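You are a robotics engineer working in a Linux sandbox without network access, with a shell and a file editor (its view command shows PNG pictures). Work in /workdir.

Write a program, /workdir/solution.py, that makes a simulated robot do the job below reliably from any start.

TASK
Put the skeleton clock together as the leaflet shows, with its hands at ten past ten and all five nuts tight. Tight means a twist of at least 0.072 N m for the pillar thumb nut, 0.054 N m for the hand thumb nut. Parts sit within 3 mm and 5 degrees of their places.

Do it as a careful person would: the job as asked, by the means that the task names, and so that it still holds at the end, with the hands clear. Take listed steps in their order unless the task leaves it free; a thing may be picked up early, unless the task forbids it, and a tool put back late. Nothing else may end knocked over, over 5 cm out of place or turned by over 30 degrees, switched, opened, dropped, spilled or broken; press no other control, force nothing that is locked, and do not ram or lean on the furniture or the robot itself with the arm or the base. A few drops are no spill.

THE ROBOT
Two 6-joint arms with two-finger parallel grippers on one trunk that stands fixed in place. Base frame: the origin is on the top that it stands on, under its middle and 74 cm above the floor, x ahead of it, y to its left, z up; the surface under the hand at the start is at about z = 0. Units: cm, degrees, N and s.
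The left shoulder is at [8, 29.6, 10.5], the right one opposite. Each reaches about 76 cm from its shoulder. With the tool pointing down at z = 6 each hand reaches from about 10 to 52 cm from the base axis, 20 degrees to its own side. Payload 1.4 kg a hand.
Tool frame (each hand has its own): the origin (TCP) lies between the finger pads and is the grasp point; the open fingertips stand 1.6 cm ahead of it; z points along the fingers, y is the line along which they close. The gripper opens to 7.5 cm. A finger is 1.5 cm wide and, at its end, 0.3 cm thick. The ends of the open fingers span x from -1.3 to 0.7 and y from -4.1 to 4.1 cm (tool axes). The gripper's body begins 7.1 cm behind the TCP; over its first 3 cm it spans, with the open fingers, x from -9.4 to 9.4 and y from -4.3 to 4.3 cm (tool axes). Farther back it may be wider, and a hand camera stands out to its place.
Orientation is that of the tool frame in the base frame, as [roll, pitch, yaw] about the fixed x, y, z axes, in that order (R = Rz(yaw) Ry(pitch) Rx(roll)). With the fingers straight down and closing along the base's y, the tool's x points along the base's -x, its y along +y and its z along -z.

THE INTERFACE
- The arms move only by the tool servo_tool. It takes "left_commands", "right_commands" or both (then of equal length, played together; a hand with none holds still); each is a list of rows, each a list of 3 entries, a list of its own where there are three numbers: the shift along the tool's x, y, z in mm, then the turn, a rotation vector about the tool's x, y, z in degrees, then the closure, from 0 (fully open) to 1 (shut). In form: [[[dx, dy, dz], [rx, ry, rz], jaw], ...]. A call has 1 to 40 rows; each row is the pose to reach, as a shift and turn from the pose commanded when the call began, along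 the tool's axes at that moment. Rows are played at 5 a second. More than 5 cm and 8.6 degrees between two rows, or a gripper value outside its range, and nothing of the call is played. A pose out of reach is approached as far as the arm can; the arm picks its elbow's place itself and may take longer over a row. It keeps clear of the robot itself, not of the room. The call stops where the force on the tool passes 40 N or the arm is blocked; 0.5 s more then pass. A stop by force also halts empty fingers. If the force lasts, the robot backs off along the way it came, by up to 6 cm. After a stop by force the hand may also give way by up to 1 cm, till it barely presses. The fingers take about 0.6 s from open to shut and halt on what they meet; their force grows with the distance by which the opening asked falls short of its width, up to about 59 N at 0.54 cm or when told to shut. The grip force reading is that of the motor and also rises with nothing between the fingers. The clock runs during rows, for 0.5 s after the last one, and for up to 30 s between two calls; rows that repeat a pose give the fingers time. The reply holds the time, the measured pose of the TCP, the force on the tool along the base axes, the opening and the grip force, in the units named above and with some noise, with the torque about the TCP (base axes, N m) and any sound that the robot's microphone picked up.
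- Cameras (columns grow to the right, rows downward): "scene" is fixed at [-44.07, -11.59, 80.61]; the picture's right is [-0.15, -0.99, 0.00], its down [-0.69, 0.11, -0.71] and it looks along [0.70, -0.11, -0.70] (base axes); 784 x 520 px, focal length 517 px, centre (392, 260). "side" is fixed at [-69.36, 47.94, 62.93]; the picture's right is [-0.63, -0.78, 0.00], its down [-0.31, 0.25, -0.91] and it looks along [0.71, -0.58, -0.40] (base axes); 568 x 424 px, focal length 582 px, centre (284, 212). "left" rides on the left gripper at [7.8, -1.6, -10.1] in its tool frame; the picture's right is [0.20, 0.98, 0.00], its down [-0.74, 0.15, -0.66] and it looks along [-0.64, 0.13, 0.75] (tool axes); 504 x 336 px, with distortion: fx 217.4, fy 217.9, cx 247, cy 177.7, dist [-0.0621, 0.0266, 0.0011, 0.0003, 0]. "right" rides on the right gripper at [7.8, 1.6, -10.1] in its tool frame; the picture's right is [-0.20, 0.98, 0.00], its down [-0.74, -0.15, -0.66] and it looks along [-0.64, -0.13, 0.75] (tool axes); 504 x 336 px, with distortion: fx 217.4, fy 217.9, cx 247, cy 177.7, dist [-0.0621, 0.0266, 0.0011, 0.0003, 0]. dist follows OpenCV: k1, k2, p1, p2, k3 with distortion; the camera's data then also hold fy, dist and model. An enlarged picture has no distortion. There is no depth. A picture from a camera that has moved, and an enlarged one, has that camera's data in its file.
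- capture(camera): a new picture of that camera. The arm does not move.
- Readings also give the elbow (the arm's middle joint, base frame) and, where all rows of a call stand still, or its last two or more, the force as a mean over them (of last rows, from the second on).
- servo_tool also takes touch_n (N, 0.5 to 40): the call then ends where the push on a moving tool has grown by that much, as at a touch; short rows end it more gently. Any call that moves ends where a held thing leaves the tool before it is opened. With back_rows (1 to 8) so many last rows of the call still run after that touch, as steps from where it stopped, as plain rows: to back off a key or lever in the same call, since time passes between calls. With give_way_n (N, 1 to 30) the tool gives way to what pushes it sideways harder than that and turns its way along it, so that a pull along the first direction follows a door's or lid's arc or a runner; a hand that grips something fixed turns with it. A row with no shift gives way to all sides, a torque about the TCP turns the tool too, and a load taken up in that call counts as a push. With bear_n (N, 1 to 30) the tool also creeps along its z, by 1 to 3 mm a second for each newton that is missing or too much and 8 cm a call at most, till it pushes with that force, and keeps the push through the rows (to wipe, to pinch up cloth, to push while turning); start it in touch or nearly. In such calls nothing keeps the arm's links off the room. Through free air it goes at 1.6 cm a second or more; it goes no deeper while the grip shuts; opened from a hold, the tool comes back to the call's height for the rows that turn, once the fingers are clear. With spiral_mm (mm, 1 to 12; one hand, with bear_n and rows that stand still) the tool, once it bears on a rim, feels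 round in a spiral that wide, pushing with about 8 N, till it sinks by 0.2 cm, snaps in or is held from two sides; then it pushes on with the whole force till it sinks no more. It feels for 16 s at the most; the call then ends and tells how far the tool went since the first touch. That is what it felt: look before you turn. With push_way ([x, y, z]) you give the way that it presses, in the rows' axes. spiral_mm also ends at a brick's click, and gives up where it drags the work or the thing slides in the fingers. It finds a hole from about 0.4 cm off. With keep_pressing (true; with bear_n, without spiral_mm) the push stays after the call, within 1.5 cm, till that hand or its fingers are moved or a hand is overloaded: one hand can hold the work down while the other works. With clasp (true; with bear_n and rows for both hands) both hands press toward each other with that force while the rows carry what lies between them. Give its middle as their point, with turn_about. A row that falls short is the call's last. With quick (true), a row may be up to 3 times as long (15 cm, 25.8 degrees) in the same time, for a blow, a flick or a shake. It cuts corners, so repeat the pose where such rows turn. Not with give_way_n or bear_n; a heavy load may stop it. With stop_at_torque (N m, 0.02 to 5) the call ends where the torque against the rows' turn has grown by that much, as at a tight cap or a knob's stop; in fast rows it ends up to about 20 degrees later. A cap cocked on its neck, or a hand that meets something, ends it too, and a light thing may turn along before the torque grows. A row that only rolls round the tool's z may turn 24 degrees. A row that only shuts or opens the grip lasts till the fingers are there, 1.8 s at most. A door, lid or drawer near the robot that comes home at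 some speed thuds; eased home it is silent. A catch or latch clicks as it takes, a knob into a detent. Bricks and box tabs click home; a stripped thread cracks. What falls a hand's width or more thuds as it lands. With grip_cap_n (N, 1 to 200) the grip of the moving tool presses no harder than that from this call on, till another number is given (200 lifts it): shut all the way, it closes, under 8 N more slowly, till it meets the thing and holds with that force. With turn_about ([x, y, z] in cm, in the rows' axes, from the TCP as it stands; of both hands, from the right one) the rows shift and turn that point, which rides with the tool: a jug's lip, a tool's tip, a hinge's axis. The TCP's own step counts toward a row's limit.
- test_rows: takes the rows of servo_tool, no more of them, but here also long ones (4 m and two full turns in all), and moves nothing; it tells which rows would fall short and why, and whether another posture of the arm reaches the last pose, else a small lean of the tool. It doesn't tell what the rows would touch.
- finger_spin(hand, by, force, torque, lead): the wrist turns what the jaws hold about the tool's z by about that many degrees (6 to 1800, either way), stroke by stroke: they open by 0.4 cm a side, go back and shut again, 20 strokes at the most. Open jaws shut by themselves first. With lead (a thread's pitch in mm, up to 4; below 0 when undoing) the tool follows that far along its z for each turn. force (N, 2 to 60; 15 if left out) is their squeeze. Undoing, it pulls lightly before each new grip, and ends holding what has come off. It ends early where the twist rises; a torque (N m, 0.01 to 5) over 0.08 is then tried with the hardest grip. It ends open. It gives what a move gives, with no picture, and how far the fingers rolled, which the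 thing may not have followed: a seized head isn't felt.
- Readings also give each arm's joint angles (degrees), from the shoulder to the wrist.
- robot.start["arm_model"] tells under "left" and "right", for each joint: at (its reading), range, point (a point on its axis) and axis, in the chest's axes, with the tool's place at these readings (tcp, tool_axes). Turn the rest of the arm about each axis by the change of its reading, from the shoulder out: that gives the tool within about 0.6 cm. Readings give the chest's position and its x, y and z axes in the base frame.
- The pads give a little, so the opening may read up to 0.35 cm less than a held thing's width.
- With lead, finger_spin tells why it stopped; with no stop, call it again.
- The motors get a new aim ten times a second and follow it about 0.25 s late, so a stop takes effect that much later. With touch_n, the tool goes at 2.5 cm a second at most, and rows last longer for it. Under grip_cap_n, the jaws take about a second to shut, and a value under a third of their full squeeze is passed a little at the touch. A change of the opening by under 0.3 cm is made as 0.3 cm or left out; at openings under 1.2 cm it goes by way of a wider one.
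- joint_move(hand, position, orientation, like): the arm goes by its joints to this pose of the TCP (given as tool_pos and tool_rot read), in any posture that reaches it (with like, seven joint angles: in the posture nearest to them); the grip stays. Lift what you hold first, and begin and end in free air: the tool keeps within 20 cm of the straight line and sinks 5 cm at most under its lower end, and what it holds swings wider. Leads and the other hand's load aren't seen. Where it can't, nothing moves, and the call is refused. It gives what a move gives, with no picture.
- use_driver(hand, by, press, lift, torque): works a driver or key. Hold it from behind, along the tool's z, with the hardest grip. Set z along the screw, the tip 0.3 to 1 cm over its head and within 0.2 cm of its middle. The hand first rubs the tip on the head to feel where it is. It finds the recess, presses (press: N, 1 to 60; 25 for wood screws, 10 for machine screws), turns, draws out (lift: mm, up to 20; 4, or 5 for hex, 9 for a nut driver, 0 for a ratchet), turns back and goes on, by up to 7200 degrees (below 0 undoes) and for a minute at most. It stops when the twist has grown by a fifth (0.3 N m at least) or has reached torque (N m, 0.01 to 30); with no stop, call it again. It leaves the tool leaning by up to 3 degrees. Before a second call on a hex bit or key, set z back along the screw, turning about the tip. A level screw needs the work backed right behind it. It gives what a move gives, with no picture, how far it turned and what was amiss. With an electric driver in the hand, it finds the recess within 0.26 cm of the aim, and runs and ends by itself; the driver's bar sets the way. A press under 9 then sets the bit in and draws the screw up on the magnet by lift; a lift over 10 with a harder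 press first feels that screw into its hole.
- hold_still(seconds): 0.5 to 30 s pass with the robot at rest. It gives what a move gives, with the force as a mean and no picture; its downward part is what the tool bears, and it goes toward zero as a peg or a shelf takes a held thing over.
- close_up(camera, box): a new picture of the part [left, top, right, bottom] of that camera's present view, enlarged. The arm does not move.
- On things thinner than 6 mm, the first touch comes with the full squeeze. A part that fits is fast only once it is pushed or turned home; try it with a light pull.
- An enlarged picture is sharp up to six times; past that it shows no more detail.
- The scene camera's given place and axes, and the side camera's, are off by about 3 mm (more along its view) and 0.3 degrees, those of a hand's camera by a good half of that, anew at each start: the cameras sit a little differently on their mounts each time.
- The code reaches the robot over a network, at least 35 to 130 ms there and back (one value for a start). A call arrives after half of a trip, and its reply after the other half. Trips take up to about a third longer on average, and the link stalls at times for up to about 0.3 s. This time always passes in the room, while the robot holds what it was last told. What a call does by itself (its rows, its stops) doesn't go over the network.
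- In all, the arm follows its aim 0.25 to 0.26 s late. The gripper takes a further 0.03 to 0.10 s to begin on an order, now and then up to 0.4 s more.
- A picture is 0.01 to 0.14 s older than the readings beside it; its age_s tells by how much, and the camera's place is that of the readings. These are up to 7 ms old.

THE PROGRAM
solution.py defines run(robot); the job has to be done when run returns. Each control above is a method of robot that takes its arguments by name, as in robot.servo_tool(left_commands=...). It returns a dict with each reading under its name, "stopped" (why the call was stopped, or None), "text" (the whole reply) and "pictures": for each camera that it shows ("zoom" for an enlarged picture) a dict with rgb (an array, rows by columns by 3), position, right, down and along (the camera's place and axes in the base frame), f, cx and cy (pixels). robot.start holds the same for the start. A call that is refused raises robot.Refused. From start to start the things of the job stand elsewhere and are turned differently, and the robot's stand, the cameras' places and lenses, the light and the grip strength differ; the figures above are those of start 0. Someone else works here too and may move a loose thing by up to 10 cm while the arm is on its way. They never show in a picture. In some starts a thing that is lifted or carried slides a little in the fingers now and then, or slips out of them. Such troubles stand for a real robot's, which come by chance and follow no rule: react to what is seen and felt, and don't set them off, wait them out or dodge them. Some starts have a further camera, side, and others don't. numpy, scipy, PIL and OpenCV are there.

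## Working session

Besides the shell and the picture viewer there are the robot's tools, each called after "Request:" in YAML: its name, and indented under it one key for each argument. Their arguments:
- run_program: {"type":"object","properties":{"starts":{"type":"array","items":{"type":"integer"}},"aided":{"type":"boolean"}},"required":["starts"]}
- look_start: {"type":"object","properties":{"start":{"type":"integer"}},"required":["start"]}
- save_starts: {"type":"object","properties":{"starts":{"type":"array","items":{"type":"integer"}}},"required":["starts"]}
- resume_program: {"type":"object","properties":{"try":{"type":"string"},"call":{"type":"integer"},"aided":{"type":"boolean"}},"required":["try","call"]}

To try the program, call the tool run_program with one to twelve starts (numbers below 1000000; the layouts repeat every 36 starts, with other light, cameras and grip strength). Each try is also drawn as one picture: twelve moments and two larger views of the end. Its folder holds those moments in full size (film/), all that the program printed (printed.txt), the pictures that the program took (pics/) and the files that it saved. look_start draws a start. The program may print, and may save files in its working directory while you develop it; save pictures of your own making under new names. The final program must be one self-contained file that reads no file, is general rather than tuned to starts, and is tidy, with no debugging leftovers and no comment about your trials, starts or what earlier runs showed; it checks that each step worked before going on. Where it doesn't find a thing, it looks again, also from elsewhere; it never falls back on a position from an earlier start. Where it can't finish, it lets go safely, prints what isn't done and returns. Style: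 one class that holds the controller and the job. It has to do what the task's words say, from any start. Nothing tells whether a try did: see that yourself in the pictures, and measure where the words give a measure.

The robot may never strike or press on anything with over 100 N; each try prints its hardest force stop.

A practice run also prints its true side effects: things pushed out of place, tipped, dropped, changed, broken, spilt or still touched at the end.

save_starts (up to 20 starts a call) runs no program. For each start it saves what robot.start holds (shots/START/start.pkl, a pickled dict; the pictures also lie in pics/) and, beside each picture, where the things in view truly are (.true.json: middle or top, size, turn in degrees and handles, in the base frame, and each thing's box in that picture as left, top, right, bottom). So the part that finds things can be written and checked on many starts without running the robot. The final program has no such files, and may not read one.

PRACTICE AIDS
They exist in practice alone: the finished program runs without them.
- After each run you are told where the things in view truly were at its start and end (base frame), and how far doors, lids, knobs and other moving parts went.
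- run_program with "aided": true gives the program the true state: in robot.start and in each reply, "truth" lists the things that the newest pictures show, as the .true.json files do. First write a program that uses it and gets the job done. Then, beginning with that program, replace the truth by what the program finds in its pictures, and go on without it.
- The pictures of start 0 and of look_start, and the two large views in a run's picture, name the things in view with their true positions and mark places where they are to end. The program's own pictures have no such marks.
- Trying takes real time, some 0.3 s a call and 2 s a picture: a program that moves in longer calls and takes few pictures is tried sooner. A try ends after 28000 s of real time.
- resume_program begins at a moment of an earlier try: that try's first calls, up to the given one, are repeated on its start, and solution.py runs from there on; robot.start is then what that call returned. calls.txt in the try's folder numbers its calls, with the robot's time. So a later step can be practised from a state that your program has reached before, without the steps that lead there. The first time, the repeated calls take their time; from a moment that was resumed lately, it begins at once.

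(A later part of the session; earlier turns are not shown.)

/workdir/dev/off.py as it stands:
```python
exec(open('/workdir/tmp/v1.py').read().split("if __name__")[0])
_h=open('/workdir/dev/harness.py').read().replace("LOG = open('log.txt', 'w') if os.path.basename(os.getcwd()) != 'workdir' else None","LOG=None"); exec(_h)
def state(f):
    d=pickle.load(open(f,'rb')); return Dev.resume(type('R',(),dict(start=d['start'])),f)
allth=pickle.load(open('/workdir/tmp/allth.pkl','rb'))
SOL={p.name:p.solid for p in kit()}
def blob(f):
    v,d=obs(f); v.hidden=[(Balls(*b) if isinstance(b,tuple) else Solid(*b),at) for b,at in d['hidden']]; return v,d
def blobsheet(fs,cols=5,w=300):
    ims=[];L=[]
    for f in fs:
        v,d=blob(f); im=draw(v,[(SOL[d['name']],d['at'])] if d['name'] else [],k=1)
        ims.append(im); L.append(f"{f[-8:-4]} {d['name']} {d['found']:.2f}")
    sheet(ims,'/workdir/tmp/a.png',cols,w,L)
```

```bash
cd /workdir && cat src/65_search.py src/70_plan.py
```

```text
    # ------------------------------------------------------------ searching

    def find_big(self, thing, face, places, yaws, turns, cameras):
        """Look for a big thing at these places with one camera after another; True if it is found."""
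        best, thing.at = 0.55, None
        for camera in cameras:
            for guess in hunt([self.shoot(camera)], face, places, yaws, 4):
                doubt = self.doubt_of(camera, guess) if isinstance(camera, Arm) else loose(0.7, 0.05, 0.1, 0.5)
                view = self.snap(camera, carry(guess, face), [thing], 6)
                at, _, found = self.find(view, thing.solid, guess, doubt + loose(1.5, 0.1, 0.3, 10), turns)
                seen, view.hidden = len(visible_edges(view, thing.solid, at)[0]), []
                found *= min(2 * seen / max(len(visible_edges(view, thing.solid, at)[0]), 150), 1)
                self.note(thing.name, view, thing.solid, at, found, gap(guess, at))
                if found > best:
                    best, thing.spread = found, doubt
                    thing.at = pose(view.on_level(view.project(at[:3, 3])), rz(heading(at)))
                if best > 0.7:
                    return True
        return thing.at is not None

    def find_room(self):
        """Find the backboard and the leaflet, which tells where the walls are, with the arms drawn in."""
        fixed = [name for name in ("scene", "side") if name in self.lenses]
        yaws = [arm.joints[0] for arm in self.arms]
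        for inward in (0, 0.6, 0.3, 0.9):
            for arm, yaw in zip(self.arms, yaws):
                self.travel(arm, np.array([yaw - np.sign(arm.base[1]) * inward, -0.17, -0.3, -0.35, 0, 0]))
            cameras = fixed + self.arms * (inward > 0)
            if self.board.at is None:
                self.find_big(self.board, BOARD_FACE, lattice(-10, 76, -76, 76, 2), YAWS[:12], YAWS, cameras)
            if self.board.at is not None:
                places = lattice(-56, 56, -56, 56, 2)
                places = places[np.abs(np.linalg.norm(places, axis=1) - 36) < 20] + self.board.at[:3, 3]
                if self.find_big(self.leaflet, LEAFLET_FACE, places, np.radians(np.arange(-180, 1, 7.5)), [0], cameras):
                    return self.place_walls()
        raise Trouble("the backboard and the leaflet were not found")

    def place_walls(self):
        """One wall is behind the leaflet; the other is taken to be as near as the things on the bench allow."""
        back = inverse(self.leaflet.at)
        places = [arm.base for arm in self.arms] + [thing.at[:3, 3] for thing in self.things if thing.at is not None]
        self.walls = np.array([[0, -1, 0, 10.5], [-1, 0, 0, max(carry(back, places)[:, 0].max() + 10, 52)]]) @ back

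    def bench(self, places):
        """How far these places lie inside the part of the bench where the kit may be."""
        back = inverse(self.leaflet.at)
        x, y, _ = np.moveaxis(carry(back, places), -1, 0)
        return np.min([64 - np.abs(x), 6 - y, y - min(carry(back, arm.base)[1] for arm in self.arms) + 10], 0)

    def sunk(self, corners):
        """How far a thing with these corners has to rise to rest on the table or the peg board."""
        peg_board = self.peg_board.at
        raised = peg_board is not None and PEG_BOARD.distance(carry(inverse(peg_board), corners) * [1, 1, 0] + UP / 2) < 0
        return (raised - corners[:, 2]).max()

    def rest(self, solid, axes, view, pixel):
        """The pose in which the solid, so turned, rests with its middle at that pixel."""
        corners, height = (solid.corners - solid.middle) @ axes.T, 1.0
        for _ in range(3):
            height += self.sunk(corners + view.on_level(pixel, height))
        return pose(view.on_level(pixel, height) - axes @ solid.middle, axes)

    def recognise(self, view, pixels, solids, upright):
        """Sightings (score, solid, pose, eye) of these solids, upright or else tipped, among the edges at these pixels."""
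        low, high = pixels.min(0), pixels.max(0)
        size = np.linalg.norm(high - low) / view.scale(view.on_level((low + high) / 2, 1))
        cells = tuple(np.clip(pixels, 0, view.size - 1).astype(int).T[::-1])
        sightings = []
        for solid in (solid for solid in solids if size > 1.2 * solid.radius - 0.5):
            guesses = [self.rest(solid, axes, view, (low + high) / 2) for axes in solid.stances(upright)]
            reach = 0.5 + max(size / 5, size / 2 - solid.radius)
            for match, guess in slide(view, solid, guesses, reach, 3, grain=0.06 + solid.radius / 40):
                guess = self.rest(solid, guess[:3, :3], view, view.project(carry(guess, solid.middle)))
                if match < 0.15:
                    break
                elif upright:
                    at = fit([view], solid, guess, solid.leeway(guess, 0.6, 0.3), 0.2 + solid.radius / 20)[0]
                else:
                    at = self.find(view, solid, guess, solid.leeway(guess, 0.3, 0.3), SWINGS)[0]
                within, around = (cover(view, [(solid, at)], 1, grow)[cells].sum() for grow in (0.25, 1.3))
                score = support(view, solid, at) * min(exposed(view, solid, at) + 0.2, 1) - 0.4 * (1 - within / (around + 1))
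                if score > 0.2:
                    at = self.read_dial(view, at) if solid is DIAL else at
                    sightings.append((score - 0.04 * (not upright), solid, at, view.frame[:3, 3]))
        return sightings

    def read_dial(self, view, at):
        """The dial's pose, turned so that its numerals fall where the picture has them."""
        face = np.zeros((120, 120), np.float32)
        for hour in range(1, 13):
            x, y = 60 + 45 * np.sin(hour * np.pi / 6), 60 - 45 * np.cos(hour * np.pi / 6)
            cv2.putText(face, str(hour), (int(x - 3.5 * len(str(hour))), int(y + 5)), cv2.FONT_HERSHEY_COMPLEX_SMALL, 0.55, 1.0)
        ring = np.array([rz(a) @ (r, 0, 2.5) for r in np.linspace(3.8, 5.1, 12) for a in np.radians(np.arange(360))])
        drawn = cv2.remap(cv2.GaussianBlur(face, (0, 0), 1.2), (ring[None, :, :2] * [10, -10] + 59.5).astype(np.float32), None, cv2.INTER_LINEAR)
        tones = view.sample(view.project(carry(at, ring))[None])[0, :, 0].reshape(12, 360)
        paper = cv2.blur(cv2.dilate(np.tile(tones.max(0), 3)[None], np.ones((1, 15))), (15, 1))[:, 360:720]
        ink = paper - tones
        ink /= cv2.blur(cv2.dilate(np.tile(ink.max(0), 3)[None], np.ones((1, 31))), (15, 1))[:, 360:720] + 0.1
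        match = np.fft.irfft(np.fft.rfft(ink - ink.mean()) * np.conj(np.fft.rfft(drawn.reshape(12, 360)))).sum(0)
        return at @ pose(axes=rz(np.radians(match.argmax())))

    def bare(self, arm, joints, points, grow):
        """Which points on the bench the arm's camera sees clear of the robot and of the known things."""
        eye, (centres, radii) = arm.camera(joints)[:3, 3], arm.balls(joints, arm.width)
        apart = np.linalg.norm(centres - eye, axis=1) > radii + 1
        own = [(fingers(arm.width), arm.place(joints)), (Balls(centres[apart], radii[apart]), np.eye(4))]
        return unhidden(eye, points, own, -0.3) & unhidden(eye, points, self.bodies([arm, self.peg_board]), -grow)

    def in_sight(self, arm, joints, cells):
        """Which cells of the table the arm's camera sees well with these joint angles."""
        lens = self.lenses[arm.name]
        lens.frame = arm.camera(joints)
        way = lens.frame[:3, 3] - cells
        good = lens.inside(lens.project(cells), 18) & (np.linalg.norm(way, axis=1) < np.minimum(58, way[:, 2] / 0.6))
        for step in ((1.5, 0, 0), (-1.5, 0, 0), (0, 1.5, 0), (0, -1.5, 0)):
            good[good] = self.bare(arm, joints, cells[good] + step, 0.8)
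        return good

    def next_look(self, cells, weights):
        """The arm and the joint angles from which most of the unseen cells can be seen, and their weight."""
        options = [(0.0, None, None)]
        for target in cells[self.random.choice(len(cells), 5, p=weights / weights.sum())]:
            for arm in self.arms:
                for joints in self.outlooks(arm, target, 42, 4, floor=9):
                    options.append((weights[self.in_sight(arm, joints, cells)].sum(), arm, joints))
        return max(options, key=lambda o: o[0])

    def see_big(self, arm, thing, face):
        """Bring the belief about a big thing into line with what the arm's camera shows of it."""
        if exposed(self.lens(arm), thing.solid, thing.at) > 0.2:
            view = self.snap(arm, carry(thing.at, face), [thing], 2)
            at, _, found = self.find(view, thing.solid, thing.at, loose(0.5, 0.15, 0.4, 1.5))
            self.note(thing.name, view, thing.solid, at, support(view, thing.solid, at), gap(thing.at, at))
            if support(view, thing.solid, at) > 0.45:
                thing.at = at

    def patches(self, arm):
        """Groups of points on the bench where the arm's camera shows edges that nothing known explains."""
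        marks = np.zeros((800, 800), np.uint8)
        for u, v in ((0, 0), (0.48, 0), (0, 0.48), (0.48, 0.48)):
            view = self.shoot(arm, (u, v, u + 0.52, v + 0.52), [self.peg_board])
            busy = view.busy().astype(np.uint8)
            if self.peg_board.at is not None:
                for point in carry(self.peg_board.at, PEG_BOARD.outline(carry(inverse(self.peg_board.at), view.frame[:3, 3]), 0.2)[0]):
                    if view.inside(view.project(point), -10):
                        cv2.circle(busy, view.project(point).round().astype(int), int(0.25 * view.scale(point)) + 2, 0, -1)
            points = view.on_level(np.argwhere(busy)[:, ::-1], 0.5)
            marks[tuple(np.clip(points[:, :2] * 4 + 400, 0, 799).astype(int).T)] = 1
            self.quad(view, arm)
        cells = np.argwhere(marks)
        points = np.column_stack([(cells - 399.5) / 4, np.full(len(cells), 0.5)])
        good = (self.bench(points) > 0) & (np.linalg.norm(points - view.frame[:3, 3], axis=1) < 62)
        good[good] = self.bare(arm, arm.joints, points[good], 0.8)
        marks[tuple(cells[~good].T)] = 0
        labels = cv2.connectedComponents(cv2.dilate(marks, np.ones((4, 4))))[1][tuple(cells.T)] * good
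        groups = [points[labels == label] for label in set(labels) - {0}]
        return [g for g in groups if len(g) >= 12 and np.ptp(g, axis=0).max() < 24 and np.linalg.eigvalsh(np.cov(g.T))[1] > 0.22 ** 2]

    def scan(self, arm):
        """Enlarged pictures, with the pixels of its edges, of each unknown thing that the arm's camera shows."""
        if exposed(self.lens(arm), BOARD, self.board.at) > 0.8:
            self.see_board(arm)
        if self.peg_board.at is None:
            self.find_peg_board([arm])
        else:
            self.see_big(arm, self.peg_board, PEG_FACE)
        self.see_big(arm, self.leaflet, LEAFLET_FACE)
        for points in self.patches(arm):
            view = self.snap(arm, points, [self.peg_board], 2.0)
            self.blob(view, points)
            yield view, view.project(points)

    def find_peg_board(self, cameras):
        places = lattice(-30, 80, -80, 80, 2)
        apart = np.minimum(*(t.solid.distance(carry(inverse(t.at), places + UP)) for t in (self.board, self.leaflet)))
        places = places[(self.bench(places) > 6) & (apart > 8)]
        self.find_big(self.peg_board, PEG_FACE, places, YAWS[:6], np.add.outer([0, np.pi / 2], [0, -0.12, 0.12]).ravel(), cameras)

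    def allot(self, parts, sightings, least):
        """Give each part the best sighting that scores at least this and isn't taken; the kinds left without one."""
        for part in parts:
            part.at = None
        for score, solid, at, eye in sorted(sightings, key=lambda s: -s[0]):
            part = next((part for part in parts if part.at is None and part.solid is solid), None)
            if part is None or score <= least:
                continue
            middle, points = carry(at, solid.middle), carry(at, [solid.middle, *part.points])
            ray = unit(middle - eye)
            if all(other.solid.distance(carry(inverse(other.at), points)).min() > 0.3
                   and np.linalg.norm(np.cross(carry(other.at, other.solid.middle) - eye, ray)) > 1.5
                   for other in parts if other.at is not None):
                part.at, part.sure = solid.squared(at), score > 0.42 and lean(at) < 6
                part.spread = solid.leeway(at, 0.45, 0.15) + block_diag(np.outer(ray, ray) * (0.4 / ray[2]) ** 2, np.zeros((3, 3)))
        return list(dict.fromkeys(part.solid for part in parts if part.at is None))

    def search(self, parts, near=None):
        """Look over the bench with the hand cameras till these parts are found, first round the place `near`."""
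        cells = lattice(-40, 90, -90, 90, 3)
        cells = cells[(self.bench(cells) > 0) & (cells @ self.walls[0, :3] + self.walls[0, 3] > 0)]
        sightings, puzzles = [], []
        missing = solids = self.allot(parts, sightings, 1)
        for sure, fair in ((0.45, 0.34), (0.55, 0.3), (0.55, 0.25)):
            weights = np.ones(len(cells)) if near is None else 1 + 30 * np.exp(-((cells - near) ** 2).sum(1) / 12 ** 2)
            for count in range(14):
                gain, arm, joints = self.next_look(cells, weights)
                self.set_jaws(arm, 0.5)
                self.make_way(arm, joints)
                self.travel(arm, joints)
                weights = weights * np.where(self.in_sight(arm, joints, cells), 1e-3, 1)
                self.say("look", arm.name, gain, weights.sum(), np.degrees(joints))
                for view, pixels in self.scan(arm):
                    found = self.recognise(view, pixels, solids, True)
                    self.say("  found", [(next(p.name for p in parts if p.solid is s[1]), round(float(s[0]), 2), s[2][:2, 3].round().tolist()) for s in sorted(found, key=lambda s: -s[0])[:2]])
                    sightings += found
                    puzzles += [(view.slim(), pixels)] * all(score < 0.6 for score, *_ in found)
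                missing, last = self.allot(parts, sightings, sure), gain < 4 or count == 13
                while puzzles and missing and (last or len(missing) < 3):
                    found = self.recognise(*puzzles.pop(), missing, False)
                    self.say("  tipped", [(next(p.name for p in parts if p.solid is s[1]), round(float(s[0]), 2), s[2][:2, 3].round().tolist(), round(lean(s[2]))) for s in sorted(found, key=lambda s: -s[0])[:2]])
                    sightings += found
                if not self.allot(parts, sightings, sure) or last:
                    break
            if not self.allot(parts, sightings, fair):
                break
        self.place_walls()

    # ------------------------------------------------------------ choosing grasps

    def holds(self, part, tipped):
        """Tool poses in the part's frame, by kind of hold and yaw, with a cost for each and the pitch of each kind."""
        sides = [-4.6, 4.6] if part.solid is DIAL else [0.0]
        pitch, side, deep = (a.reshape(-1, 1) for a in np.meshgrid(PITCHES, sides, [1, 0] if tipped else [1]))
        tools = pinch(np.maximum(part.low + 0.15, 0.37 * (pitch > 0.85)), pitch, YAWS, side, deep)
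        return tools, ((pitch - 0.25) / 0.6) ** 2 - deep + np.where(self.leeroom(part, tools, 0.5) > 0, 1, np.inf), pitch

    def leeroom(self, part, tools, extra):
        """The gap between the part and the gripper, opened by that much more, at these tool poses in the part's frame."""
        balls = gripper_balls(part.width + extra, (0, 0))
        room = part.solid.distance(carry(tools, balls[:, :3]).reshape(-1, 3)).reshape(*tools.shape[:-2], -1) - balls[:, 3]
        return room.min(-1)

    def rate(self, arm, tools, rises, widths, skip=None):
        """A cost for coming down to each tool pose past these heights; without `skip`, by reach alone."""
        joints = arm.solve(np.stack([shifted(tools, UP * rise) for rise in rises]))
        slack, low = arm.slack(joints).min(0), np.nan_to_num(joints[0])
        cost = (low[..., 4] / 0.9) ** 2 + (low[..., 5] / 1.6) ** 2 + np.maximum(-low[..., 2] - 0.5, 0) * 2 + 2 / np.maximum(slack, 1)
        for other, tried in self.shunned:
            cost += 4 * (other is arm) * (np.abs(low - tried).max(-1) < 0.22)
        good = slack > 1.0
        for width in widths if skip is not None else ():
            centres, radii = arm.balls(joints[0, good], width)
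            cost[good] += 3 * np.maximum(1.2 - (centres[..., 2] - radii)[:, radii > 1].min(1), 0) / len(widths)
            good[good] = (centres[..., 2] - 1.25 * radii).min(1) > -0.1
            if good.any():
                room = self.clearance(arm, joints[:, good].reshape(-1, 6), width, -0.9, skip + self.arms).reshape(len(rises), -1).min(0)
                cost[good] += 0.5 / np.maximum(room, 0.1) / len(widths)
                good[good] = room > 0.15
        return np.where(good, cost, np.inf)

    def rate_picks(self, part, at, tools):
        """For each arm, a cost for taking the part with these holds where it rests at that pose."""
        room = np.min([self.leeroom(part, shifted(tools, rise * at[2, :3]), extra)
                       for rise, extra in ((0.45, 2.0), (0.45, 1.2), (1.2, 2.0), (2.2, 2.0))], 0)
        cost = np.where(room > 0.1, 7 * np.maximum(0.45 - room, 0), np.inf) + (tools[..., :3, 1] @ at[2, :3] / 0.2) ** 2
        sunk = self.sunk(carry(at, part.solid.corners))
        at = shifted(at, UP * np.clip(sunk, -0.4 * (sunk > -1), 0.8))
        return [self.rate(arm, at @ tools, [0, 1.5, 3], [part.width + 2.0], [part]) + cost for arm in self.arms]

    def plan(self, part, start):
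        """The next move for the part from that pose, if there is one: arm, hold, and its pose at the seat or where to regrasp it."""
        tools, cost, pitch = self.holds(part, lean(start) > 40)
        blind = np.select([pitch > 0.7, pitch > 0.6], [np.inf, 8.0])  # the camera would see the board edge-on
        seat = self.board.at @ part.seat
        rises = [0.1, *np.linspace(1.0, part.gates[0] + 1.6, 4)]
        picks = [pick + cost for pick in self.rate_picks(part, start, tools)]
        seats = [self.rate(arm, seat @ tools, rises, [part.width + 0.9, part.width], [part]) + cost + blind for arm in self.arms]

        def join(first, second):
            """Costs by turn of the part between two places, with the best kind of hold and yaw for each."""
            totals = np.array([first + np.roll(second, -turn, 1) for turn in range(len(YAWS))]).reshape(len(YAWS), -1)
            return totals.min(1), totals.argmin(1)

        def move(arm, choices, turn, at):
            return arm, tools.reshape(-1, 4, 4)[choices[turn]], at @ pose(axes=rz(YAWS[turn]))

        def via(spot, skip):
            at, found = pose(spot), []
            there = [self.rate(arm, at @ tools, [0, 1.5, 3], [part.width + 2.0], skip) + cost for arm in self.arms]
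            onward = np.min([join(put, again)[0] for put, again in zip(seats, there)], 0)
            onward = np.minimum(onward if part.keyed else onward.min(), 40 + np.linalg.norm(spot - seat[:3, 3]) / 2)
            for arm, pick, put in zip(self.arms, picks, there):
                totals, choices = join(pick, put)
                turn = (totals + onward).argmin()
                found.append(((totals + onward)[turn] + 2, move(arm, choices, turn, at)))
            return min(found, key=lambda o: o[0])

        options = []
        for arm, pick, put in zip(self.arms, picks, seats):
            totals, choices = join(pick, put)
            turn = 0 if part.keyed else totals.argmin()
            options.append((totals[turn], move(arm, choices, turn, seat)))
        if min(o[0] for o in options) > 9 and np.isfinite(picks).any():
            spots = sorted(self.free_spots(part), key=lambda spot: via(spot, None)[0])
            options += [via(spot, [part]) for spot in spots[:8]]
        total, chosen = min(options, key=lambda o: o[0])
        return chosen if np.isfinite(total) else None

    def turn_round(self, part):
        """A move that lays a tipped part down so that an arm can stand it up, or else with its top more toward the arm."""
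        up, wide = part.at[2, :3], [part.width + 2.0]
        tools = np.array([side_pinch(part.low + height, side * pitch, YAWS) for height in (0.35, 0.75) for side in (1, -1)
                          for pitch in np.radians(np.arange(50, 131, 10))]).reshape(2 * 2, -1, 4, 4)
        cost = np.where(self.leeroom(part, tools, 0.5) > 0.05, 10 * (1 + tools[..., :3, 2] @ up), np.inf)
        standing = self.holds(part, True)[0].reshape(-1, 4, 4)
        standing = standing[(np.abs(standing[:, :3, 1] @ up) < 0.13) & (standing[:, :3, 2] @ up < -0.6)]
        places, options = self.placements(part, part.at[:3, :3]), []
        onward = np.min([self.rate(arm, places[:, None] @ standing, [0, 3], wide, [part]) for arm in self.arms], (0, 2), initial=99)
        for arm, picks in zip(self.arms, self.rate_picks(part, part.at, tools)):
            outward = places[:, :3, 3] - arm.base
            amiss = (outward * places[:, :3, 2]).sum(1) / np.linalg.norm(outward, axis=1)
            for kind, pick in zip(tools, picks + cost):
                if np.isfinite(pick.min()):
                    hold = kind[pick.argmin()]
                    totals = pick.min() + self.rate(arm, places @ hold, [0, 3], wide, [part]) + np.minimum(onward, 60 + 15 * amiss)
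                    options.append((totals.min(), (arm, hold, places[totals.argmin()])))
        total, chosen = min(options, key=lambda o: o[0], default=(np.inf, None))
        return chosen if np.isfinite(total) else None

    def placements(self, part, axes):
        """Poses at free spots of the table in which the part is tipped as these axes say."""
        corners = part.solid.corners @ axes.T
        resting = pose(-axes @ part.solid.middle * [1, 1, 0] - UP * corners[:, 2].min(), axes)
        return np.array([pose(spot, rz(yaw)) @ resting for spot in self.free_spots(part) for yaw in YAWS])

    def place_for(self, arm):
        """The pose on the table in which the arm can best leave what it holds: upright, or else as it was found."""
        part = arm.held
        for axes in (np.eye(3), arm.origin[:3, :3]):
            places = self.placements(part, axes)
            cost = self.rate(arm, places @ inverse(arm.grasp), [0.2, 1.5, 3], [part.width + 1.0], [part])
            if np.isfinite(cost).any():
                return places[np.argmin(cost + 0.05 * np.linalg.norm(places[:, :3, 3] - part.at[:3, 3], axis=1))]
        return arm.origin

    def free_spots(self, part):
        """Places on the table with room for the part and the fingers."""
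        grid = np.array([(x, y, 0.0) for x in np.arange(12, 58, 3.0) for y in np.arange(-51, 52, 3.0)])
        grid = grid[np.linalg.norm(grid - self.board.at[:3, 3], axis=1) < 48]
        room = (grid @ self.walls[:, :3].T + self.walls[:, 3]).min(1, initial=99) - 8
        for body, at in self.bodies([part, *self.arms]):
            room = np.minimum(room, body.distance(carry(inverse(at), grid + UP * 0.5)))
        room = np.minimum(room, carry(inverse(self.leaflet.at), grid)[:, 1] + 62)
        room -= np.linalg.norm(part.solid.corners[:, :2], axis=1).max()
        spots = []
        for i in np.argsort(-np.minimum(room, 5) + 0.01 * np.linalg.norm(grid - self.board.at[:3, 3], axis=1)):
            if room[i] > 1.5 and all(np.linalg.norm(grid[i] - spot) > 5 for spot in spots):
                spots.append(grid[i])
        return spots or [part.at[:3, 3] * [1, 1, 0]]
```

```bash
cd /workdir && cat src/80_job.py dev/harness.py dev/p6.py dev/mk.sh
```

```text
    # ------------------------------------------------------------ handling a part

    def approach(self, arm, tool, rise, margin=2.0):
        """Go to the tool pose, raised by as much of that height as the arm can reach."""
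        joints = self.line(arm, tool, shifted(tool, UP * rise))[-1]
        self.aimed = [(arm, arm.solve(tool))]
        if arm.slack(joints) <= -1.0:
            raise Trouble("a place is out of reach")
        self.travel(arm, joints, margin)

    def lift(self, arm, least):
        """Go straight up by at least that much, and till the fingers and their load are clear of the pins."""
        low = carry(arm.tool @ arm.grasp, arm.held.solid.corners) if arm.held else carry(arm.tool, [(0, 0, TIP)])
        pins = carry(self.board.at, [(0, 0, ARBOR_TOP), *((*place, STUD_TOP) for place in [*PILLARS, *PINS.values()])])
        beneath = cdist(pins[:, :2], low[:, :2]).min(1) < 2.5
        self.glide(arm, shifted(arm.goal, UP * (pins[beneath, 2] + 1 - low[:, 2].min()).max(initial=least)), 0.8)

    def pick(self, arm, part, hold):
        """Take the part; False, with the part untouched, if it lies otherwise than the hold was chosen for."""
        planned, arm.opening = part.at, part.width + 2.0
        self.approach(arm, part.at @ hold, 6)
        self.see_part(arm, part, afresh=True)
        change = gap(planned, part.at)
        if np.linalg.norm(change[:3]) > 1.5 or np.linalg.norm(change[3:]) > 0.14:
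            return False
        for attempt, rise in enumerate((1.4, 0.8, 0.8, 0.8, 0.8)):
            self.stroke(arm, shifted(part.at @ hold, UP * rise), 2.0)
            self.see_part(arm, part)
            miss = gap(arm.tool, part.at @ hold)[:3]
            self.say("pick miss", miss + UP * rise)
            if attempt and np.hypot(*miss[:2]) < 0.1 + 0.03 * attempt:
                break
        for _ in range(2):
            self.glide(arm, shifted(arm.goal, UP * miss[2]), 0.3)
            self.see_part(arm, part)
            miss = gap(arm.tool, part.at @ hold)[:3]
            self.say("down miss", miss)
            if not -0.5 < miss[2] < -0.15:
                break
        if miss[2] < -0.35 or np.hypot(*miss[:2]) > 0.4:
            raise Trouble(f"the fingers do not get to the {part.name}")
        before = arm.read
        self.set_jaws(arm, 0.0, grip_cap_n=50 if part.solid.radius > 5 else 35)
        self.say("closing moved", gap(arm.place(before), arm.place(arm.read))[:3])
        self.say("width", arm.width, self.reply[arm.name + "_finger_force"])
        if not -0.45 < arm.width - part.width < 0.3:
            self.set_jaws(arm, part.width + 2.0)
            part.sure = False
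            raise Trouble(f"the {part.name} was not caught by the fingers")
        grasp = inverse(arm.place(before + arm.offset)) @ part.at
        grasp[:3, :3] = swing(grasp[:3, 2], unit(grasp[:3, 2] * [1, 0, 1])) @ grasp[:3, :3]
        grasp[1, 3] = inverse(hold)[1, 3]
        arm.held, arm.grasp, arm.origin, part.seated, part.likeness = part, grasp, part.at, False, 0.6
        self.lift(arm, 4)
        if not self.see_held(arm):
            raise Trouble(f"the {part.name} is not in the fingers as it should be")
        return True

    def let_go(self, arm, rise):
        part, arm.held = arm.held, None
        part.spread = loose(0.15, 0.1, 1.0, 2.0 * part.keyed)
        self.set_jaws(arm, part.width + 0.9)
        self.lift(arm, rise)

    def set_down(self, arm, at):
        """Put the held part on the table."""
        part = arm.held
        self.approach(arm, at @ inverse(arm.grasp), 4)
        self.see_held(arm)
        self.stroke(arm, shifted(at, UP * 1.2) @ inverse(arm.grasp), 2.0)
        self.see_held(arm, 0.05)
        self.glide(arm, shifted(arm.goal, UP * max(self.sunk(carry(part.at, part.solid.corners)) - 0.5, -2.2)), 0.3)
        self.say("set down", part.at[:3, 3] - at[:3, 3])
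        self.let_go(arm, 5)
        part.spread = part.solid.leeway(at, 0.3, 0.2)
        self.see_part(arm, part, afresh=True)

    def circle(self, arm, reach):
        """Take the held part once round the last goal, so that it finds the pin on whose tip it rests."""
        pivot, angles = arm.goal @ arm.grasp, np.linspace(0, 2 * np.pi, 13) + self.random.uniform(0, 2 * np.pi)
        steps = [reach * np.array([np.cos(a), np.sin(a), 0, 0, 0, 0.12 * arm.held.keyed * np.sin(2 * a)]) for a in angles]
        route = arm.solve(np.array([nudged(pivot, step) for step in [steps[0] / 2, *steps, steps[0] / 2, np.zeros(6)]]) @ inverse(arm.grasp))
        if arm.slack(route).min() > -1.0:
            self.follow(arm, route)

    def thread(self, arm, turn):
        """Put the held part over its pin and bring it down to its seat; `turn` is its pose there on the board."""
        part, board, first = arm.held, self.board.at, arm.held.gates[0]
        away, aside = unit(turn[:3, :3] @ carry(inverse(arm.grasp), arm.mount[:3, 3]) * [-1, -1, 0]), np.zeros(3)

        def tool(height):
            return board @ shifted(turn, UP * height + aside - GLARE * away) @ inverse(arm.grasp)

        def look():
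            nonlocal board
            board = self.watch_board(arm)
            if not self.see_held(arm, 0.05):
                raise Trouble(f"the {part.name} is not in the fingers as it should be")
            off = gap(turn, inverse(board) @ part.at) + [*(GLARE * away), 0, 0, 0]
            self.say("off", off * [1, 1, 1, 57, 57, 57], self.reply[arm.name + "_ft_force"])
            return off[:3]

        def sinks(gate, depth, reaches, astray=np.inf):
            """Lower the part past that height, feeling round if it sticks."""
            for reach in reaches:
                self.glide(arm, tool(gate - depth - 0.35), 0.3 if gate else 0.5)
                if reach:
                    self.circle(arm, reach)
                off = look()
                if np.hypot(*off[:2]) > astray or off[2] < gate - depth:
                    return np.hypot(*off[:2]) <= astray
            return False

        self.approach(arm, tool(first), 3)
        look()
        if self.clearance(arm, self.line(arm, tool(0.1), tool(first)), part.width + 0.5, skip=self.arms).min() < -0.25:
            raise Trouble(f"the {part.name} has turned too far in the fingers")
        self.stroke(arm, tool(first + 1.0), 2.0)
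        look()
        misses = 0
        for attempt in range(12):
            self.stroke(arm, tool(first + 0.35), 2.0)
            if np.hypot(*(look() - aside)[:2]) > 0.1 + 0.02 * attempt:
                continue
            if sinks(first, 0.22 if part.twist else 0.3, (0, 0.1, 0.18)[:misses + 2], 0.33):
                break
            self.glide(arm, shifted(arm.goal, UP * 1.5))
            aside, misses = (-0.18, 0.15, 0.0, -0.33)[misses % 4] * away, misses + 1
            self.say("missed the pin", misses)
        else:
            raise Trouble(f"the {part.name} does not go onto its pin")
        for gate in part.gates[1:]:
            self.glide(arm, tool(gate + 0.3), 0.5)
            look()
            if not sinks(gate, 0.3, (0, 0.1, 0.18, 0.26)):
                raise Trouble(f"the {part.name} does not go onto its pin")
        if not part.twist and not sinks(0, -0.17, (0, 0.1, 0.18, 0.26)):
            raise Trouble(f"the {part.name} does not go down to its seat")

    def put_on(self, arm, at):
        """Fit the held part, let it go and see that it is in its place."""
        part = arm.held
        self.thread(arm, inverse(self.board.at) @ at)
        self.let_go(arm, max(part.gates[0] - part.low + 1.5, 3))
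        if not self.check_seat(arm, part):
            self.lose(part, "did not stay in its place")

    def check_seat(self, arm, part):
        """Whether the part is on its pin; it counts as seated if it is also down and turned as it should be."""
        due, board = part.gates[0] - 0.35 if part.twist else 0.0, self.watch_board(arm)
        for height in (due, 0.6 - due):
            off = self.see_seated(arm, part, board, height)
            self.say("RESULT", part.name, None if off is None else off * [1, 1, 1, 57, 57, 57])
            if off is not None:
                part.at, part.spread = self.board.at @ nudged(part.seat, off * [0, 0, 1, 0, 0, part.keyed]), loose(0.1, 0.1, 0.5, 2.0 * part.keyed)
                part.seated, part.sure = off[2] < due + 0.25 and abs(off[5]) * part.keyed < np.radians(3.5), True
                return True
        return False

    # ------------------------------------------------------------ nuts

    def sweep(self, nut):
        """The arm, the tool's pitch and the widest range of yaws with which to turn the nut."""
        yaws, seat, options = np.radians(np.arange(0, 720, 5)), self.board.at @ nut.seat, []
        for arm in self.arms:
            for pitch in np.radians([0, 6, 12, 20, 30]):
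                joints = arm.solve(seat @ pinch(0.3, pitch, yaws))
                free = (arm.slack(joints) > 2.5) & (arm.slack(arm.solve(seat @ pinch(1.3, pitch, yaws))) > 0)
                if free.any():
                    free[free] = self.clearance(arm, joints[free], nut.width + 1.4, skip=[nut, *self.arms]) > 0.1
                runs = np.flatnonzero(np.diff([0, *free, 0])).reshape(-1, 2)
                for start, end in runs:
                    busy = np.linalg.norm(arm.tool[:3, 3] - seat[:3, 3]) < 10
                    options.append((yaws[end - 1] - yaws[start] - 3 * pitch + busy, arm, pitch, yaws[end - 1], yaws[start]))
        if not options or max(o[3] - o[4] for o in options) < 0.6:
            raise Trouble(f"no room to turn the {nut.name}")
        return max((o for o in options if o[3] - o[4] >= 0.6), key=lambda o: o[0])[1:]

    def screw(self, nut):
        """Run the nut down stroke by stroke till the twist rises, then prove it with a slow stroke to twice what is due."""
        arm, pitch, first, last = self.sweep(nut)
        board, middle = self.board.at, (first + last) / 2
        self.say("span", arm.name, np.degrees([pitch, first, last]))

        def tool(yaw):
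            return board @ nut.seat @ pinch(0.3, pitch, yaw)

        def roll(start, end, pace, **options):
            route = arm.solve(tool(np.linspace(start, end, 24)[1:]))
            if arm.slack(route).min() <= -1.0:
                raise Trouble(f"no room to turn the {nut.name}")
            arm.mark = arm.read
            return self.follow(arm, self.paced(arm, [arm.joints, *route], pace), **options)

        self.make_way(arm, *arm.solve(tool(np.linspace(first, last, 5))))
        arm.opening = nut.width + 1.4
        self.approach(arm, tool(middle), 3, 1.0)
        board = self.watch_board(arm)
        self.stroke(arm, tool(middle), 2.0)
        yaw, stops, height = middle, 0, (inverse(board @ nut.seat) @ nut.at)[2, 3]
        for _ in range(int(np.radians(4500) / (first - last))):
            if not roll(yaw, first, 3.8):
                raise Trouble("the arm was stopped beside the nut")
            board = self.watch_board(arm)
            off = self.see_seated(arm, nut, board, height)
            if off is None:
                self.lose(nut, "did not stay on its stud")
            height, nut.at = off[2], shifted(self.board.at @ nut.seat, UP * off[2])
            if stops >= 2 and height < 0.2:
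                nut.tight = True
                return self.lift(arm, 3)
            self.set_jaws(arm, 0.0, grip_cap_n=30)
            gripped = -0.45 < arm.width - nut.width < 0.3
            end, pace, torque = (max(last, first - 1.0), 1.0, 2.0) if stops else (last, 3.0, 1.3)
            stops = stops + 1 if gripped and not roll(first, end, pace, stop_at_torque=torque * nut.twist) else 0
            yaw = middle + wrap(heading(inverse(board @ nut.seat) @ arm.tool @ pose(axes=FLIP)) - middle)
            self.say("stroke", height, stops, np.degrees(first - yaw), np.degrees(arm.read - arm.aim)[5], self.reply[arm.name + "_moment"], self.reply[arm.name + "_ft_force"], arm.width, gap(tool(yaw), arm.tool)[:3] @ arm.tool[:3, :3])
            self.set_jaws(arm, nut.width + 1.4)
            if stops > 4 or not gripped:
                break
        raise Trouble(f"the {nut.name} does not get tight")

    # ------------------------------------------------------------ the job

    def advance(self, part):
        """Do the next thing that the part needs."""
        self.aimed = []
        if not self.board.sure:
            self.find_board_again()
        elif part.at is None:
            self.find_again(part)
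        elif not part.sure:
            for arm in islice(self.visits(carry(part.at, part.solid.middle), 22), 2):
                self.see_part(arm, part, afresh=True)
            part.sure = True
        elif part.seated:
            self.screw(part)
        else:
            move = self.plan(part, part.at) or (lean(part.at) > 30 and self.turn_round(part))
            if not move:
                part.sure = False
                raise Trouble(f"the {part.name} cannot be reached")
            arm, hold, at = move
            final = np.linalg.norm(at[:3, 3] - carry(self.board.at, part.seat[:3, 3])) < 0.1
            self.say("plan", part.name, arm.name, final, at[:3, 3], lean(hold @ pose(axes=FLIP)), np.degrees(arm.solve(part.at @ hold)), np.degrees(arm.solve(at @ hold)))
            self.make_way(arm, arm.solve(part.at @ hold), arm.solve(at @ hold))
            if self.pick(arm, part, hold):
                (self.put_on if final else self.set_down)(arm, at)

    def find_again(self, part):
        """Look for a lost part: on its pin if it was lost there, then all over the bench."""
        seat = carry(self.board.at, part.seat[:3, 3])
        if part.near is not None and np.hypot(*(part.near - seat)[:2]) < 1.5:
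            if any(self.check_seat(arm, part) for arm in islice(self.visits(seat, 20), 2)):
                return
        self.search([part], part.near)
        if part.at is None:
            raise Trouble(f"the {part.name} was not found")

    def find_board_again(self):
        was = self.board.at
        for arm in self.visits(was[:3, 3], 42, floor=14):
            found = self.find_big(self.board, BOARD_FACE, lattice(-16, 17, -16, 17, 2) + was[:3, 3], YAWS[:12], YAWS, [arm])
            seen, self.board.at = self.board.at, was
            if found:
                self.place_board(seen)
                self.doubt[36:, 36:] += loose(0.7, 0, 0, 2)
                self.board.sure = True
                return
        raise Trouble("the backboard was not found again")

    def recover(self):
        """Get the fingers out of the work, and put whatever they hold on the table."""
        for arm in self.arms:
            for _ in range(4):
                self.shunned += self.aimed
                self.aimed, arm.goal, arm.mark = [], arm.tool, arm.read
                try:
                    if not arm.held and arm.width > 0.6:
                        self.set_jaws(arm, max(arm.opening, arm.width + 0.9 * (arm.opening < arm.width - 0.3)))
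                    self.lift(arm, 4 * (arm.tool[2, 3] < 18))
                    if arm.held:
                        self.set_down(arm, self.place_for(arm))
                    break
                except Trouble as trouble:
                    self.say("TROUBLE in recover", trouble)
            if arm.held:
                raise Trouble(f"the {arm.held.name} cannot be put down")

    def fit_part(self, part):
        troubles, self.shunned = [], []
        for _ in range(24):
            try:
                self.advance(part)
            except Trouble as trouble:
                troubles.append(str(trouble))
                self.say("TROUBLE", trouble)
                self.recover()
                if troubles.count(troubles[-1]) == 4:
                    raise
            if part.seated and (part.tight or not part.twist):
                return
        raise Trouble(f"the {part.name} does not come to rest in its place")

    def survey(self):
        """Find the furniture, learn the arms' errors and find the parts."""
        for arm in self.arms:
            self.take_aim(arm)
        self.find_room()
        self.find_peg_board([name for name in ("scene", "side") if name in self.lenses])
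        for arm in self.arms:
            self.park(arm, margin=3.0)
        for arm in self.arms:
            self.calibrate(arm)
            self.park(arm)
        self.search(self.parts)

import pickle, os, time, traceback
np.set_printoptions(precision=2, suppress=True, linewidth=200)
NAMES = {'barrel':'mainspring barrel','large wheel':'large clock wheel','copper wheel':'copper clock wheel','anchor':'clock anchor','escape wheel':'escape wheel','front plate':'clock front plate','minute wheel':'minute wheel','cannon pinion':'cannon pinion','hour wheel':'hour wheel','dial':'clock dial','hour hand':'hour hand','minute hand':'minute hand','hand nut':'hand thumb nut'}
LOG = open('log.txt', 'w') if os.path.basename(os.getcwd()) != 'workdir' else None
def guard(f):
    def run(robot):
        try: f(robot); print('done')
        except Exception as e:
            traceback.print_exc(file=LOG); LOG.flush(); print('FAILED', repr(e), [l.name + ':' + str(l.lineno) for l in traceback.extract_tb(e.__traceback__)[-3:]])
    return run
class Dev(ClockMaker):
    calls = 0; shots = 0; limit = 3000
    def call(self, control, **a):
        self.calls += 1
        if self.reply['time'] > self.limit or os.path.exists('/workdir/STOP'): raise TimeoutError
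        r = super().call(control, **a)
        if control == 'close_up': self.shots += 1
        elif r['stopped'] or 'short' in r['text'] or control not in ('servo_tool', 'joint_move') or 'sound' in r['text'] or 'click' in r['text']: print('   !!', self.calls, control, r['stopped'], '|', ' '.join(l for l in r['text'].split('\n') if not l.startswith(('left_', 'right_', 'chest')))[:600], file=LOG)
        return r
    def say(self, *a): print(f"[{self.calls} t{self.reply['time']:.0f} c{time.process_time():.0f}]", *[round(float(x), 2) if isinstance(x, (float, np.floating)) else x for x in a], flush=True, file=LOG)
    def note(self, name, view, solid, at, found, step):
        self.say('  see', name, np.array(found, float), step * [1, 1, 1, 57, 57, 57])
        k = 1.5; im = cv2.resize(view.rgb, None, fx=k, fy=k, interpolation=cv2.INTER_CUBIC)
        for (u, v) in (visible_edges(view, solid, at)[1] + .5) * k - .5: cv2.circle(im, (int(u * 16), int(v * 16)), 12, (255, 0, 255), -1, cv2.LINE_AA, 4)
        os.makedirs('o', exist_ok=True); cv2.imwrite(f'o/{self.calls:04d}.jpg', im[:, :, ::-1])
        pickle.dump(dict(name=name, shot=self.shots, frame=view.frame, told=view.told, at=at, found=found, joints=[a.joints for a in self.arms], reads=[a.read for a in self.arms], widths=[a.width for a in self.arms], truth=self.reply.get('truth'), f=view.f, centre=view.centre, png=cv2.imencode('.png', view.rgb)[1]), open(f'o/{self.calls:04d}.pkl', 'wb'))
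    def blob(self, view, points):
        self.say('  blob', points.mean(0)[:2], len(points))
        os.makedirs('b', exist_ok=True)
        pickle.dump(dict(name=None, points=points, frame=view.frame, at=None, found=0, f=view.f, centre=view.centre, peg=self.peg_board.at, hidden=[((b.centres, b.radii) if isinstance(b, Balls) else [b.tubes, b.blocks], at) for b, at in view.hidden], png=cv2.imencode('.png', view.rgb)[1]), open(f'b/{self.calls:04d}.pkl', 'wb'))
    def quad(self, view, arm):
        os.makedirs('q', exist_ok=True)
        pickle.dump(dict(frame=view.frame, f=view.f, centre=view.centre, arm=arm.name, reads=[a.read for a in self.arms], widths=[a.width for a in self.arms], ats=[t.at for t in self.things], png=cv2.imencode('.png', view.rgb)[1]), open(f'q/{self.calls:04d}.pkl', 'wb'))
    def keep(self):
        d = {k: v for k, v in self.__dict__.items() if not callable(v) and k not in ('robot', 'reply', 'lenses', 'arms', 'things', 'parts', 'board', 'leaflet', 'peg_board')}
        d['T'] = [{k: v for k, v in t.__dict__.items() if k in ('at', 'spread', 'seated', 'tight', 'near', 'sure')} for t in self.things]
        d['A'] = [{**a.__dict__, 'held': a.held and self.things.index(a.held)} for a in self.arms]
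        d['start'] = self.start
        pickle.dump(d, open(f'state_{self.calls}.pkl', 'wb')); self.say('KEEP', self.calls)
    @classmethod
    def resume(cls, robot, f):
        d = pickle.load(open(f, 'rb')); fake = type('R', (), dict(start=d['start']))
        c = cls(fake); c.robot, c.reply = robot, robot.start
        for t, s in zip(c.things, d.pop('T')): t.__dict__.update(s)
        for a, s in zip(c.arms, d.pop('A')): a.__dict__.update(s); a.held = a.held and c.things[a.held]
        c.__dict__.update(d); return c
    def __init__(self, robot):
        super().__init__(robot); self.start = robot.start
    def cheat(self):
        th = list(self.start['truth']); allth = pickle.load(open('/workdir/tmp/allth.pkl', 'rb'))
        s = min(allth, key=lambda k: sum(np.linalg.norm(np.subtract(t['centre'], [u['centre'] for u in allth[k] if u['name'] == t['name']] or [[99] * 3]), axis=1).min() for t in th))
        th = list(allth[s]); self.leaflet.at = pickle.load(open('/workdir/tmp/leaf.pkl', 'rb'))[s]
        if LOG:
            for u in (60, 230, 400):
                for v in (110, 270):
                    for t in self.call('close_up', camera='scene', box=[u, v, u + 260, v + 172]).get('truth', []):
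                        if 'nut' in t['name'] and not any(o['name'] == t['name'] and o['centre'] == t['centre'] for o in th): th.append(t)
        def tp(t, mid=(0, 0)):
            R = rz(np.radians(t['yaw'])); return pose(np.array([*t['centre'][:2], t['foot_top_z'][0]]) - R @ [*mid, 0], R)
        self.board.at = tp([t for t in th if t['name'] == 'clock backboard'][0])
        for p in self.parts:
            m = [t for t in th if t['name'] == NAMES.get(p.name, 'pillar thumb nut')]
            if m:
                th.remove(m[0]); p.at = tp(m[0], {'anchor': (.55, 0), 'hour hand': (0, 1.45), 'minute hand': (0, 2.35)}.get(p.name, (0, 0))); p.spread = loose(.3, .1, .5, 3 * p.keyed)
        L = self.leaflet.at; self.walls = np.array([[*-L[:3, 1], L[:3, 1] @ L[:3, 3] + 11]])
        self.say('layout', s, 'missing', [p.name for p in self.parts if p.at is None])
@guard
def run(robot):
    c=Dev(robot); c.survey(); c.keep()
    for p in c.parts: c.say(p.name,None if p.at is None else (carry(p.at,p.solid.middle),round(lean(p.at)),round(np.degrees(heading(p.at)))))
    print('missing',[p.name for p in c.parts if p.at is None])
    for p in c.parts:
        c.fit_part(p); c.keep()
    for a in c.arms: c.park(a)
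#!/bin/bash
cd /workdir; cat src/*.py dev/harness.py "$@" > solution.py; python3 -m py_compile solution.py
```

```bash
cd /workdir && cat tmp/t5.py; cat tmp/pl.py; (time timeout 500 python3 tmp/t5.py 0 2>&1 | tail -15) 2>&1
```

```text
exec(open('/workdir/dev/fake.py').read())
os.makedirs('/workdir/tmp/w',exist_ok=True); os.chdir('/workdir/tmp/w')
s=int(sys.argv[1])
st=pickle.load(open(f'/workdir/shots/{s}/start.pkl','rb')); st['truth']=allth[s]; c=Dev(Fake(st))
c.find_room(); c.find_peg_board(['scene'])
for a in c.arms: c.park(a,margin=3)
for a in c.arms: c.calibrate(a); c.park(a)
n=[0]; old=c.scan
def scan(*a):
    n[0]+=1
    if n[0]>2: raise KeyError
    return old(*a)
c.scan=scan
try: c.search(c.parts)
except KeyError: pass
c.cheat(); c.place_walls()
def find(view,solid,at,spread,*a): return at,spread/4+loose(.01,tilt=.1),.9
for p in c.parts: p.sure=True
c.find=find; st0=c.stroke
def stroke(a,*k):
    a.band*=0; a.landing=None; st0(a,*k)
c.stroke=stroke; c.recognise=lambda *a:[]
for p in c.parts[:7]:
    c.robot.grip=p.width
    if p.twist:
        for k in range(2):
            try: c.advance(p)
            except Trouble as e: print('T',e); c.recover()
    else: c.fit_part(p)
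p=c.parts[10]; c.robot.grip=p.width; a,h,at=c.plan(p,p.at); c.make_way(a); c.pick(a,p,h); c.recover()
try: c.find_board_again()
except Trouble as e: print(e)
exec(open('/workdir/dev/fake.py').read())
os.makedirs('/workdir/tmp/w',exist_ok=True); os.chdir('/workdir/tmp/w')
for s in range(int(sys.argv[1]),36,2):
    st=pickle.load(open(f'/workdir/shots/{s}/start.pkl','rb')); st['truth']=allth[s]; c=Dev(Fake(st)); c.say=lambda *a:None; c.cheat(); c.place_walls()
    for a in c.arms: a.read=np.radians([np.sign(a.base[1])*60,-22,5,-15,0,0])
    out=[]; t0=time.time()
    for p in c.parts:
        if p.at is not None:
            for n in range(4):
                m=c.plan(p,p.at)
                if not m: out.append(f'[{p.name} {n} {p.at[:2,3].round()}]'); break
                p.at=m[2]; final=np.linalg.norm(p.at[:3,3]-(c.board.at@p.seat)[:3,3])<.1
                if final: break
            if m and n: out.append(f'{p.name}:{n}'+('' if final else '!!!'))
        p.at=c.board.at@p.seat; p.seated=True
        if p.twist:
            try: a,pi,f,l=c.sweep(p); out.append(f'{a.name[0]}{np.degrees(f-l):.0f}/{np.degrees(pi):.0f}')
            except Trouble as e: out.append(f'[{e}]')
    print(s,round(time.time()-t0),' '.join(out),flush=True)
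[70 t69 c23]   see backboard 0.0003367166766478647 [ 2.07 -2.37  3.97 -2.84 -0.81  0.56]
[71 t69 c23]   see backboard 0.0003107284355130401 [-0.22  0.07 -0.06  0.05  0.06 -0.39]
[72 t70 c24]   see backboard 0.0001852215673193653 [ 0.06  0.04 -0.13  0.08  0.   -0.2 ]
[73 t71 c24]   see backboard 0.0008190858791010558 [11.56 -2.02  1.42 -1.59 -2.71  7.79]
[75 t73 c25]   see backboard 0.025529511292682123 [ 1.62  4.26 -0.14 -3.81  1.12 65.41]
[76 t73 c25]   see backboard 0.08619446934896877 [ 1.78 -4.08  3.49 -1.22 -3.29  4.9 ]
[77 t74 c25]   see backboard 0.1450820430381944 [ -5.77   1.78  -4.78   2.15   5.18 -93.11]
[78 t75 c26]   see backboard 0.026638398308601947 [ 2.58 -4.95  4.47 -9.2  -4.5  86.9 ]
Traceback (most recent call last):
  File "/workdir/tmp/t5.py", line 5, in <module>
    c.find_room(); c.find_peg_board(['scene'])
    ~~~~~~~~~~~^^
  File "/workdir/tmp/all.py", line 1265, in find_room
    raise Trouble("the backboard and the leaflet were not found")
Trouble: the backboard and the leaflet were not found

real	0m26.423s
user	0m24.720s
sys	0m1.167s
```

```bash
cd /workdir && cat dev/fake.py; for s in 1 2; do (timeout 500 python3 tmp/t5.py $s 2>&1 | tail -4) & done; wait
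```

```text
exec(open('/workdir/dev/off.py').read())
class Fake:
    """Ideal arms; pictures are noise. For catching crashes and for planner tests."""
    class Refused(Exception): pass
    def __init__(self,start):
        self.start=start; self.t=0; self.T={n:told_pose(start,n) for n in('left','right')}; self.w={n:7.5 for n in self.T}; self.mount={n:Arm(n,start).mount for n in self.T}; self.grip=0; self.rgb=None
    def reply(self,**k):
        r=dict(stopped=None,text='',time=self.t,**k)
        for n,T in self.T.items(): r.update({n+'_tool_pos':T[:3,3].copy(),n+'_tool_rot':Rotation.from_matrix(T[:3,:3]).as_euler('xyz',degrees=True),n+'_width':self.w[n],n+'_finger_force':0,n+'_ft_force':np.zeros(3),n+'_moment':np.zeros(3)})
        return r
    def joint_move(self,**k): return self.reply()
    def servo_tool(self,**k):
        for n in self.T:
            if n+'_commands' in k:
                rows=k[n+'_commands']; d,r,j=rows[-1]; self.T[n]=self.T[n]@pose(np.array(d)/10,spin(np.radians(r))); self.w[n]=7.5*(1-j) if j<1 else self.grip; self.t+=.2*len(rows)+.5
        return self.reply()
    def close_up(self,camera,box):
        p=dict(self.start['pictures'][camera]); h,w=p['rgb'].shape[:2]; k=w/(box[2]-box[0]); self.t+=.8
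        p['rgb']=cv2.warpAffine(p['rgb'],np.array([[k,0,-k*box[0]],[0,k,-k*box[1]]]),(w,h)); p['f']*=k; p['cx']=(p['cx']-box[0])*k; p['cy']=(p['cy']-box[1])*k
        if camera in self.T: F=self.T[camera]@self.mount[camera]; p.update(position=F[:3,3],right=F[:3,0],down=F[:3,1],along=F[:3,2])
        return self.reply(pictures=dict(zoom=p))
    ~~~~~~~~~~~^^
  File "/workdir/tmp/all.py", line 1265, in find_room
    raise Trouble("the backboard and the leaflet were not found")
Trouble: the backboard and the leaflet were not found
[504 t953 c43]   see held [0.9 1. ] [0. 0. 0. 0. 0. 0.]
[505 t955 c43] set down [ 0.  -0.  -0.5]
[508 t959 c43]   see minute wheel [0.9 0. ] [0. 0. 0. 0. 0. 0.]
[514 t972 c43]   see backboard 0.9 [0. 0. 0. 0. 0. 0.]
```

```bash
cd /workdir && (timeout 560 python3 tmp/pl.py 0 > tmp/pl0.txt 2>&1 &) ; timeout 560 python3 tmp/pl.py 1 > tmp/pl1.txt 2>&1; sleep 5; sort -n tmp/pl0.txt tmp/pl1.txt
```

```text
0 25 r240/0 r240/0 r235/0 r235/0 hour hand:1 minute hand:1 r240/0
1 25 l245/0 l240/0 l235/0 l240/0 hour hand:1 l240/0
2 28 r250/0 r240/0 l235/0 r240/0 r240/0
3 26 r245/0 r240/0 r235/0 r240/0 r235/0
4 30 l240/0 r240/0 l235/0 l240/0 l235/0
5 23 l235/0 r240/0 r235/0 r235/0 r240/0
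6 22 r235/0 r250/0 r110/0 r240/0 r245/0
7 20 l240/0 l245/0 l70/0 l250/0 hour hand:1 l240/0
8 23 l235/0 l245/0 l115/0 l245/0 hour hand:1 l245/0
9 22 l240/0 l235/0 l235/0 l240/0 minute hand:1 hand nut:1 l240/0
10 29 anchor:1 r240/0 r245/0 r235/0 r240/0 minute hand:1 r240/0
11 22 l245/0 l235/0 l235/0 l240/0 l235/0
12 25 r240/0 r225/6 l225/6 l235/0 minute hand:1 r135/12
13 21 r230/6 r235/0 r235/0 r230/6 r210/6
14 21 l235/0 r240/0 r235/0 r185/6 r160/6
15 22 r105/0 r240/0 r235/0 r245/0 r240/0
16 21 l235/0 r235/0 r145/20 l230/6 hour hand:1 l135/20
17 24 l240/0 l240/0 l235/0 l240/0 l235/0
18 25 l245/0 l105/0 l245/0 l240/0 l245/0
19 23 l240/0 l240/0 l240/0 l240/0 hour hand:1 minute hand:1 l240/0
20 26 l240/0 l235/0 l235/0 l240/0 l235/0
21 22 l240/0 l240/0 l235/0 l235/0 l235/0
22 27 r240/0 r235/0 r230/0 l235/0 r235/0
23 24 l235/0 l235/0 l250/0 l245/0 hour hand:1 minute hand:1 l245/0
24 30 l235/0 l235/0 l245/0 l235/0 dial:1 minute hand:1 l240/0
25 25 r240/0 r235/0 r235/0 r240/0 r235/0
26 20 l155/12 l230/0 l230/6 r105/20 minute hand:1 l125/20
27 27 l240/0 l235/0 l235/0 l240/0 l240/0
28 27 r245/0 r240/0 r240/0 r250/0 r240/0
29 27 l240/0 l235/0 r235/0 l235/0 l230/6
30 23 l240/0 l235/0 l235/0 l235/0 hour hand:1 l235/0
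31 25 r240/0 r240/0 r240/0 l235/0 r235/0
32 18 r240/0 r230/0 r235/0 r240/0 r240/0
33 27 r240/0 l235/0 l235/0 l240/0 l240/0
35 22 l240/0 l235/0 l235/0 l235/0 l235/0
```

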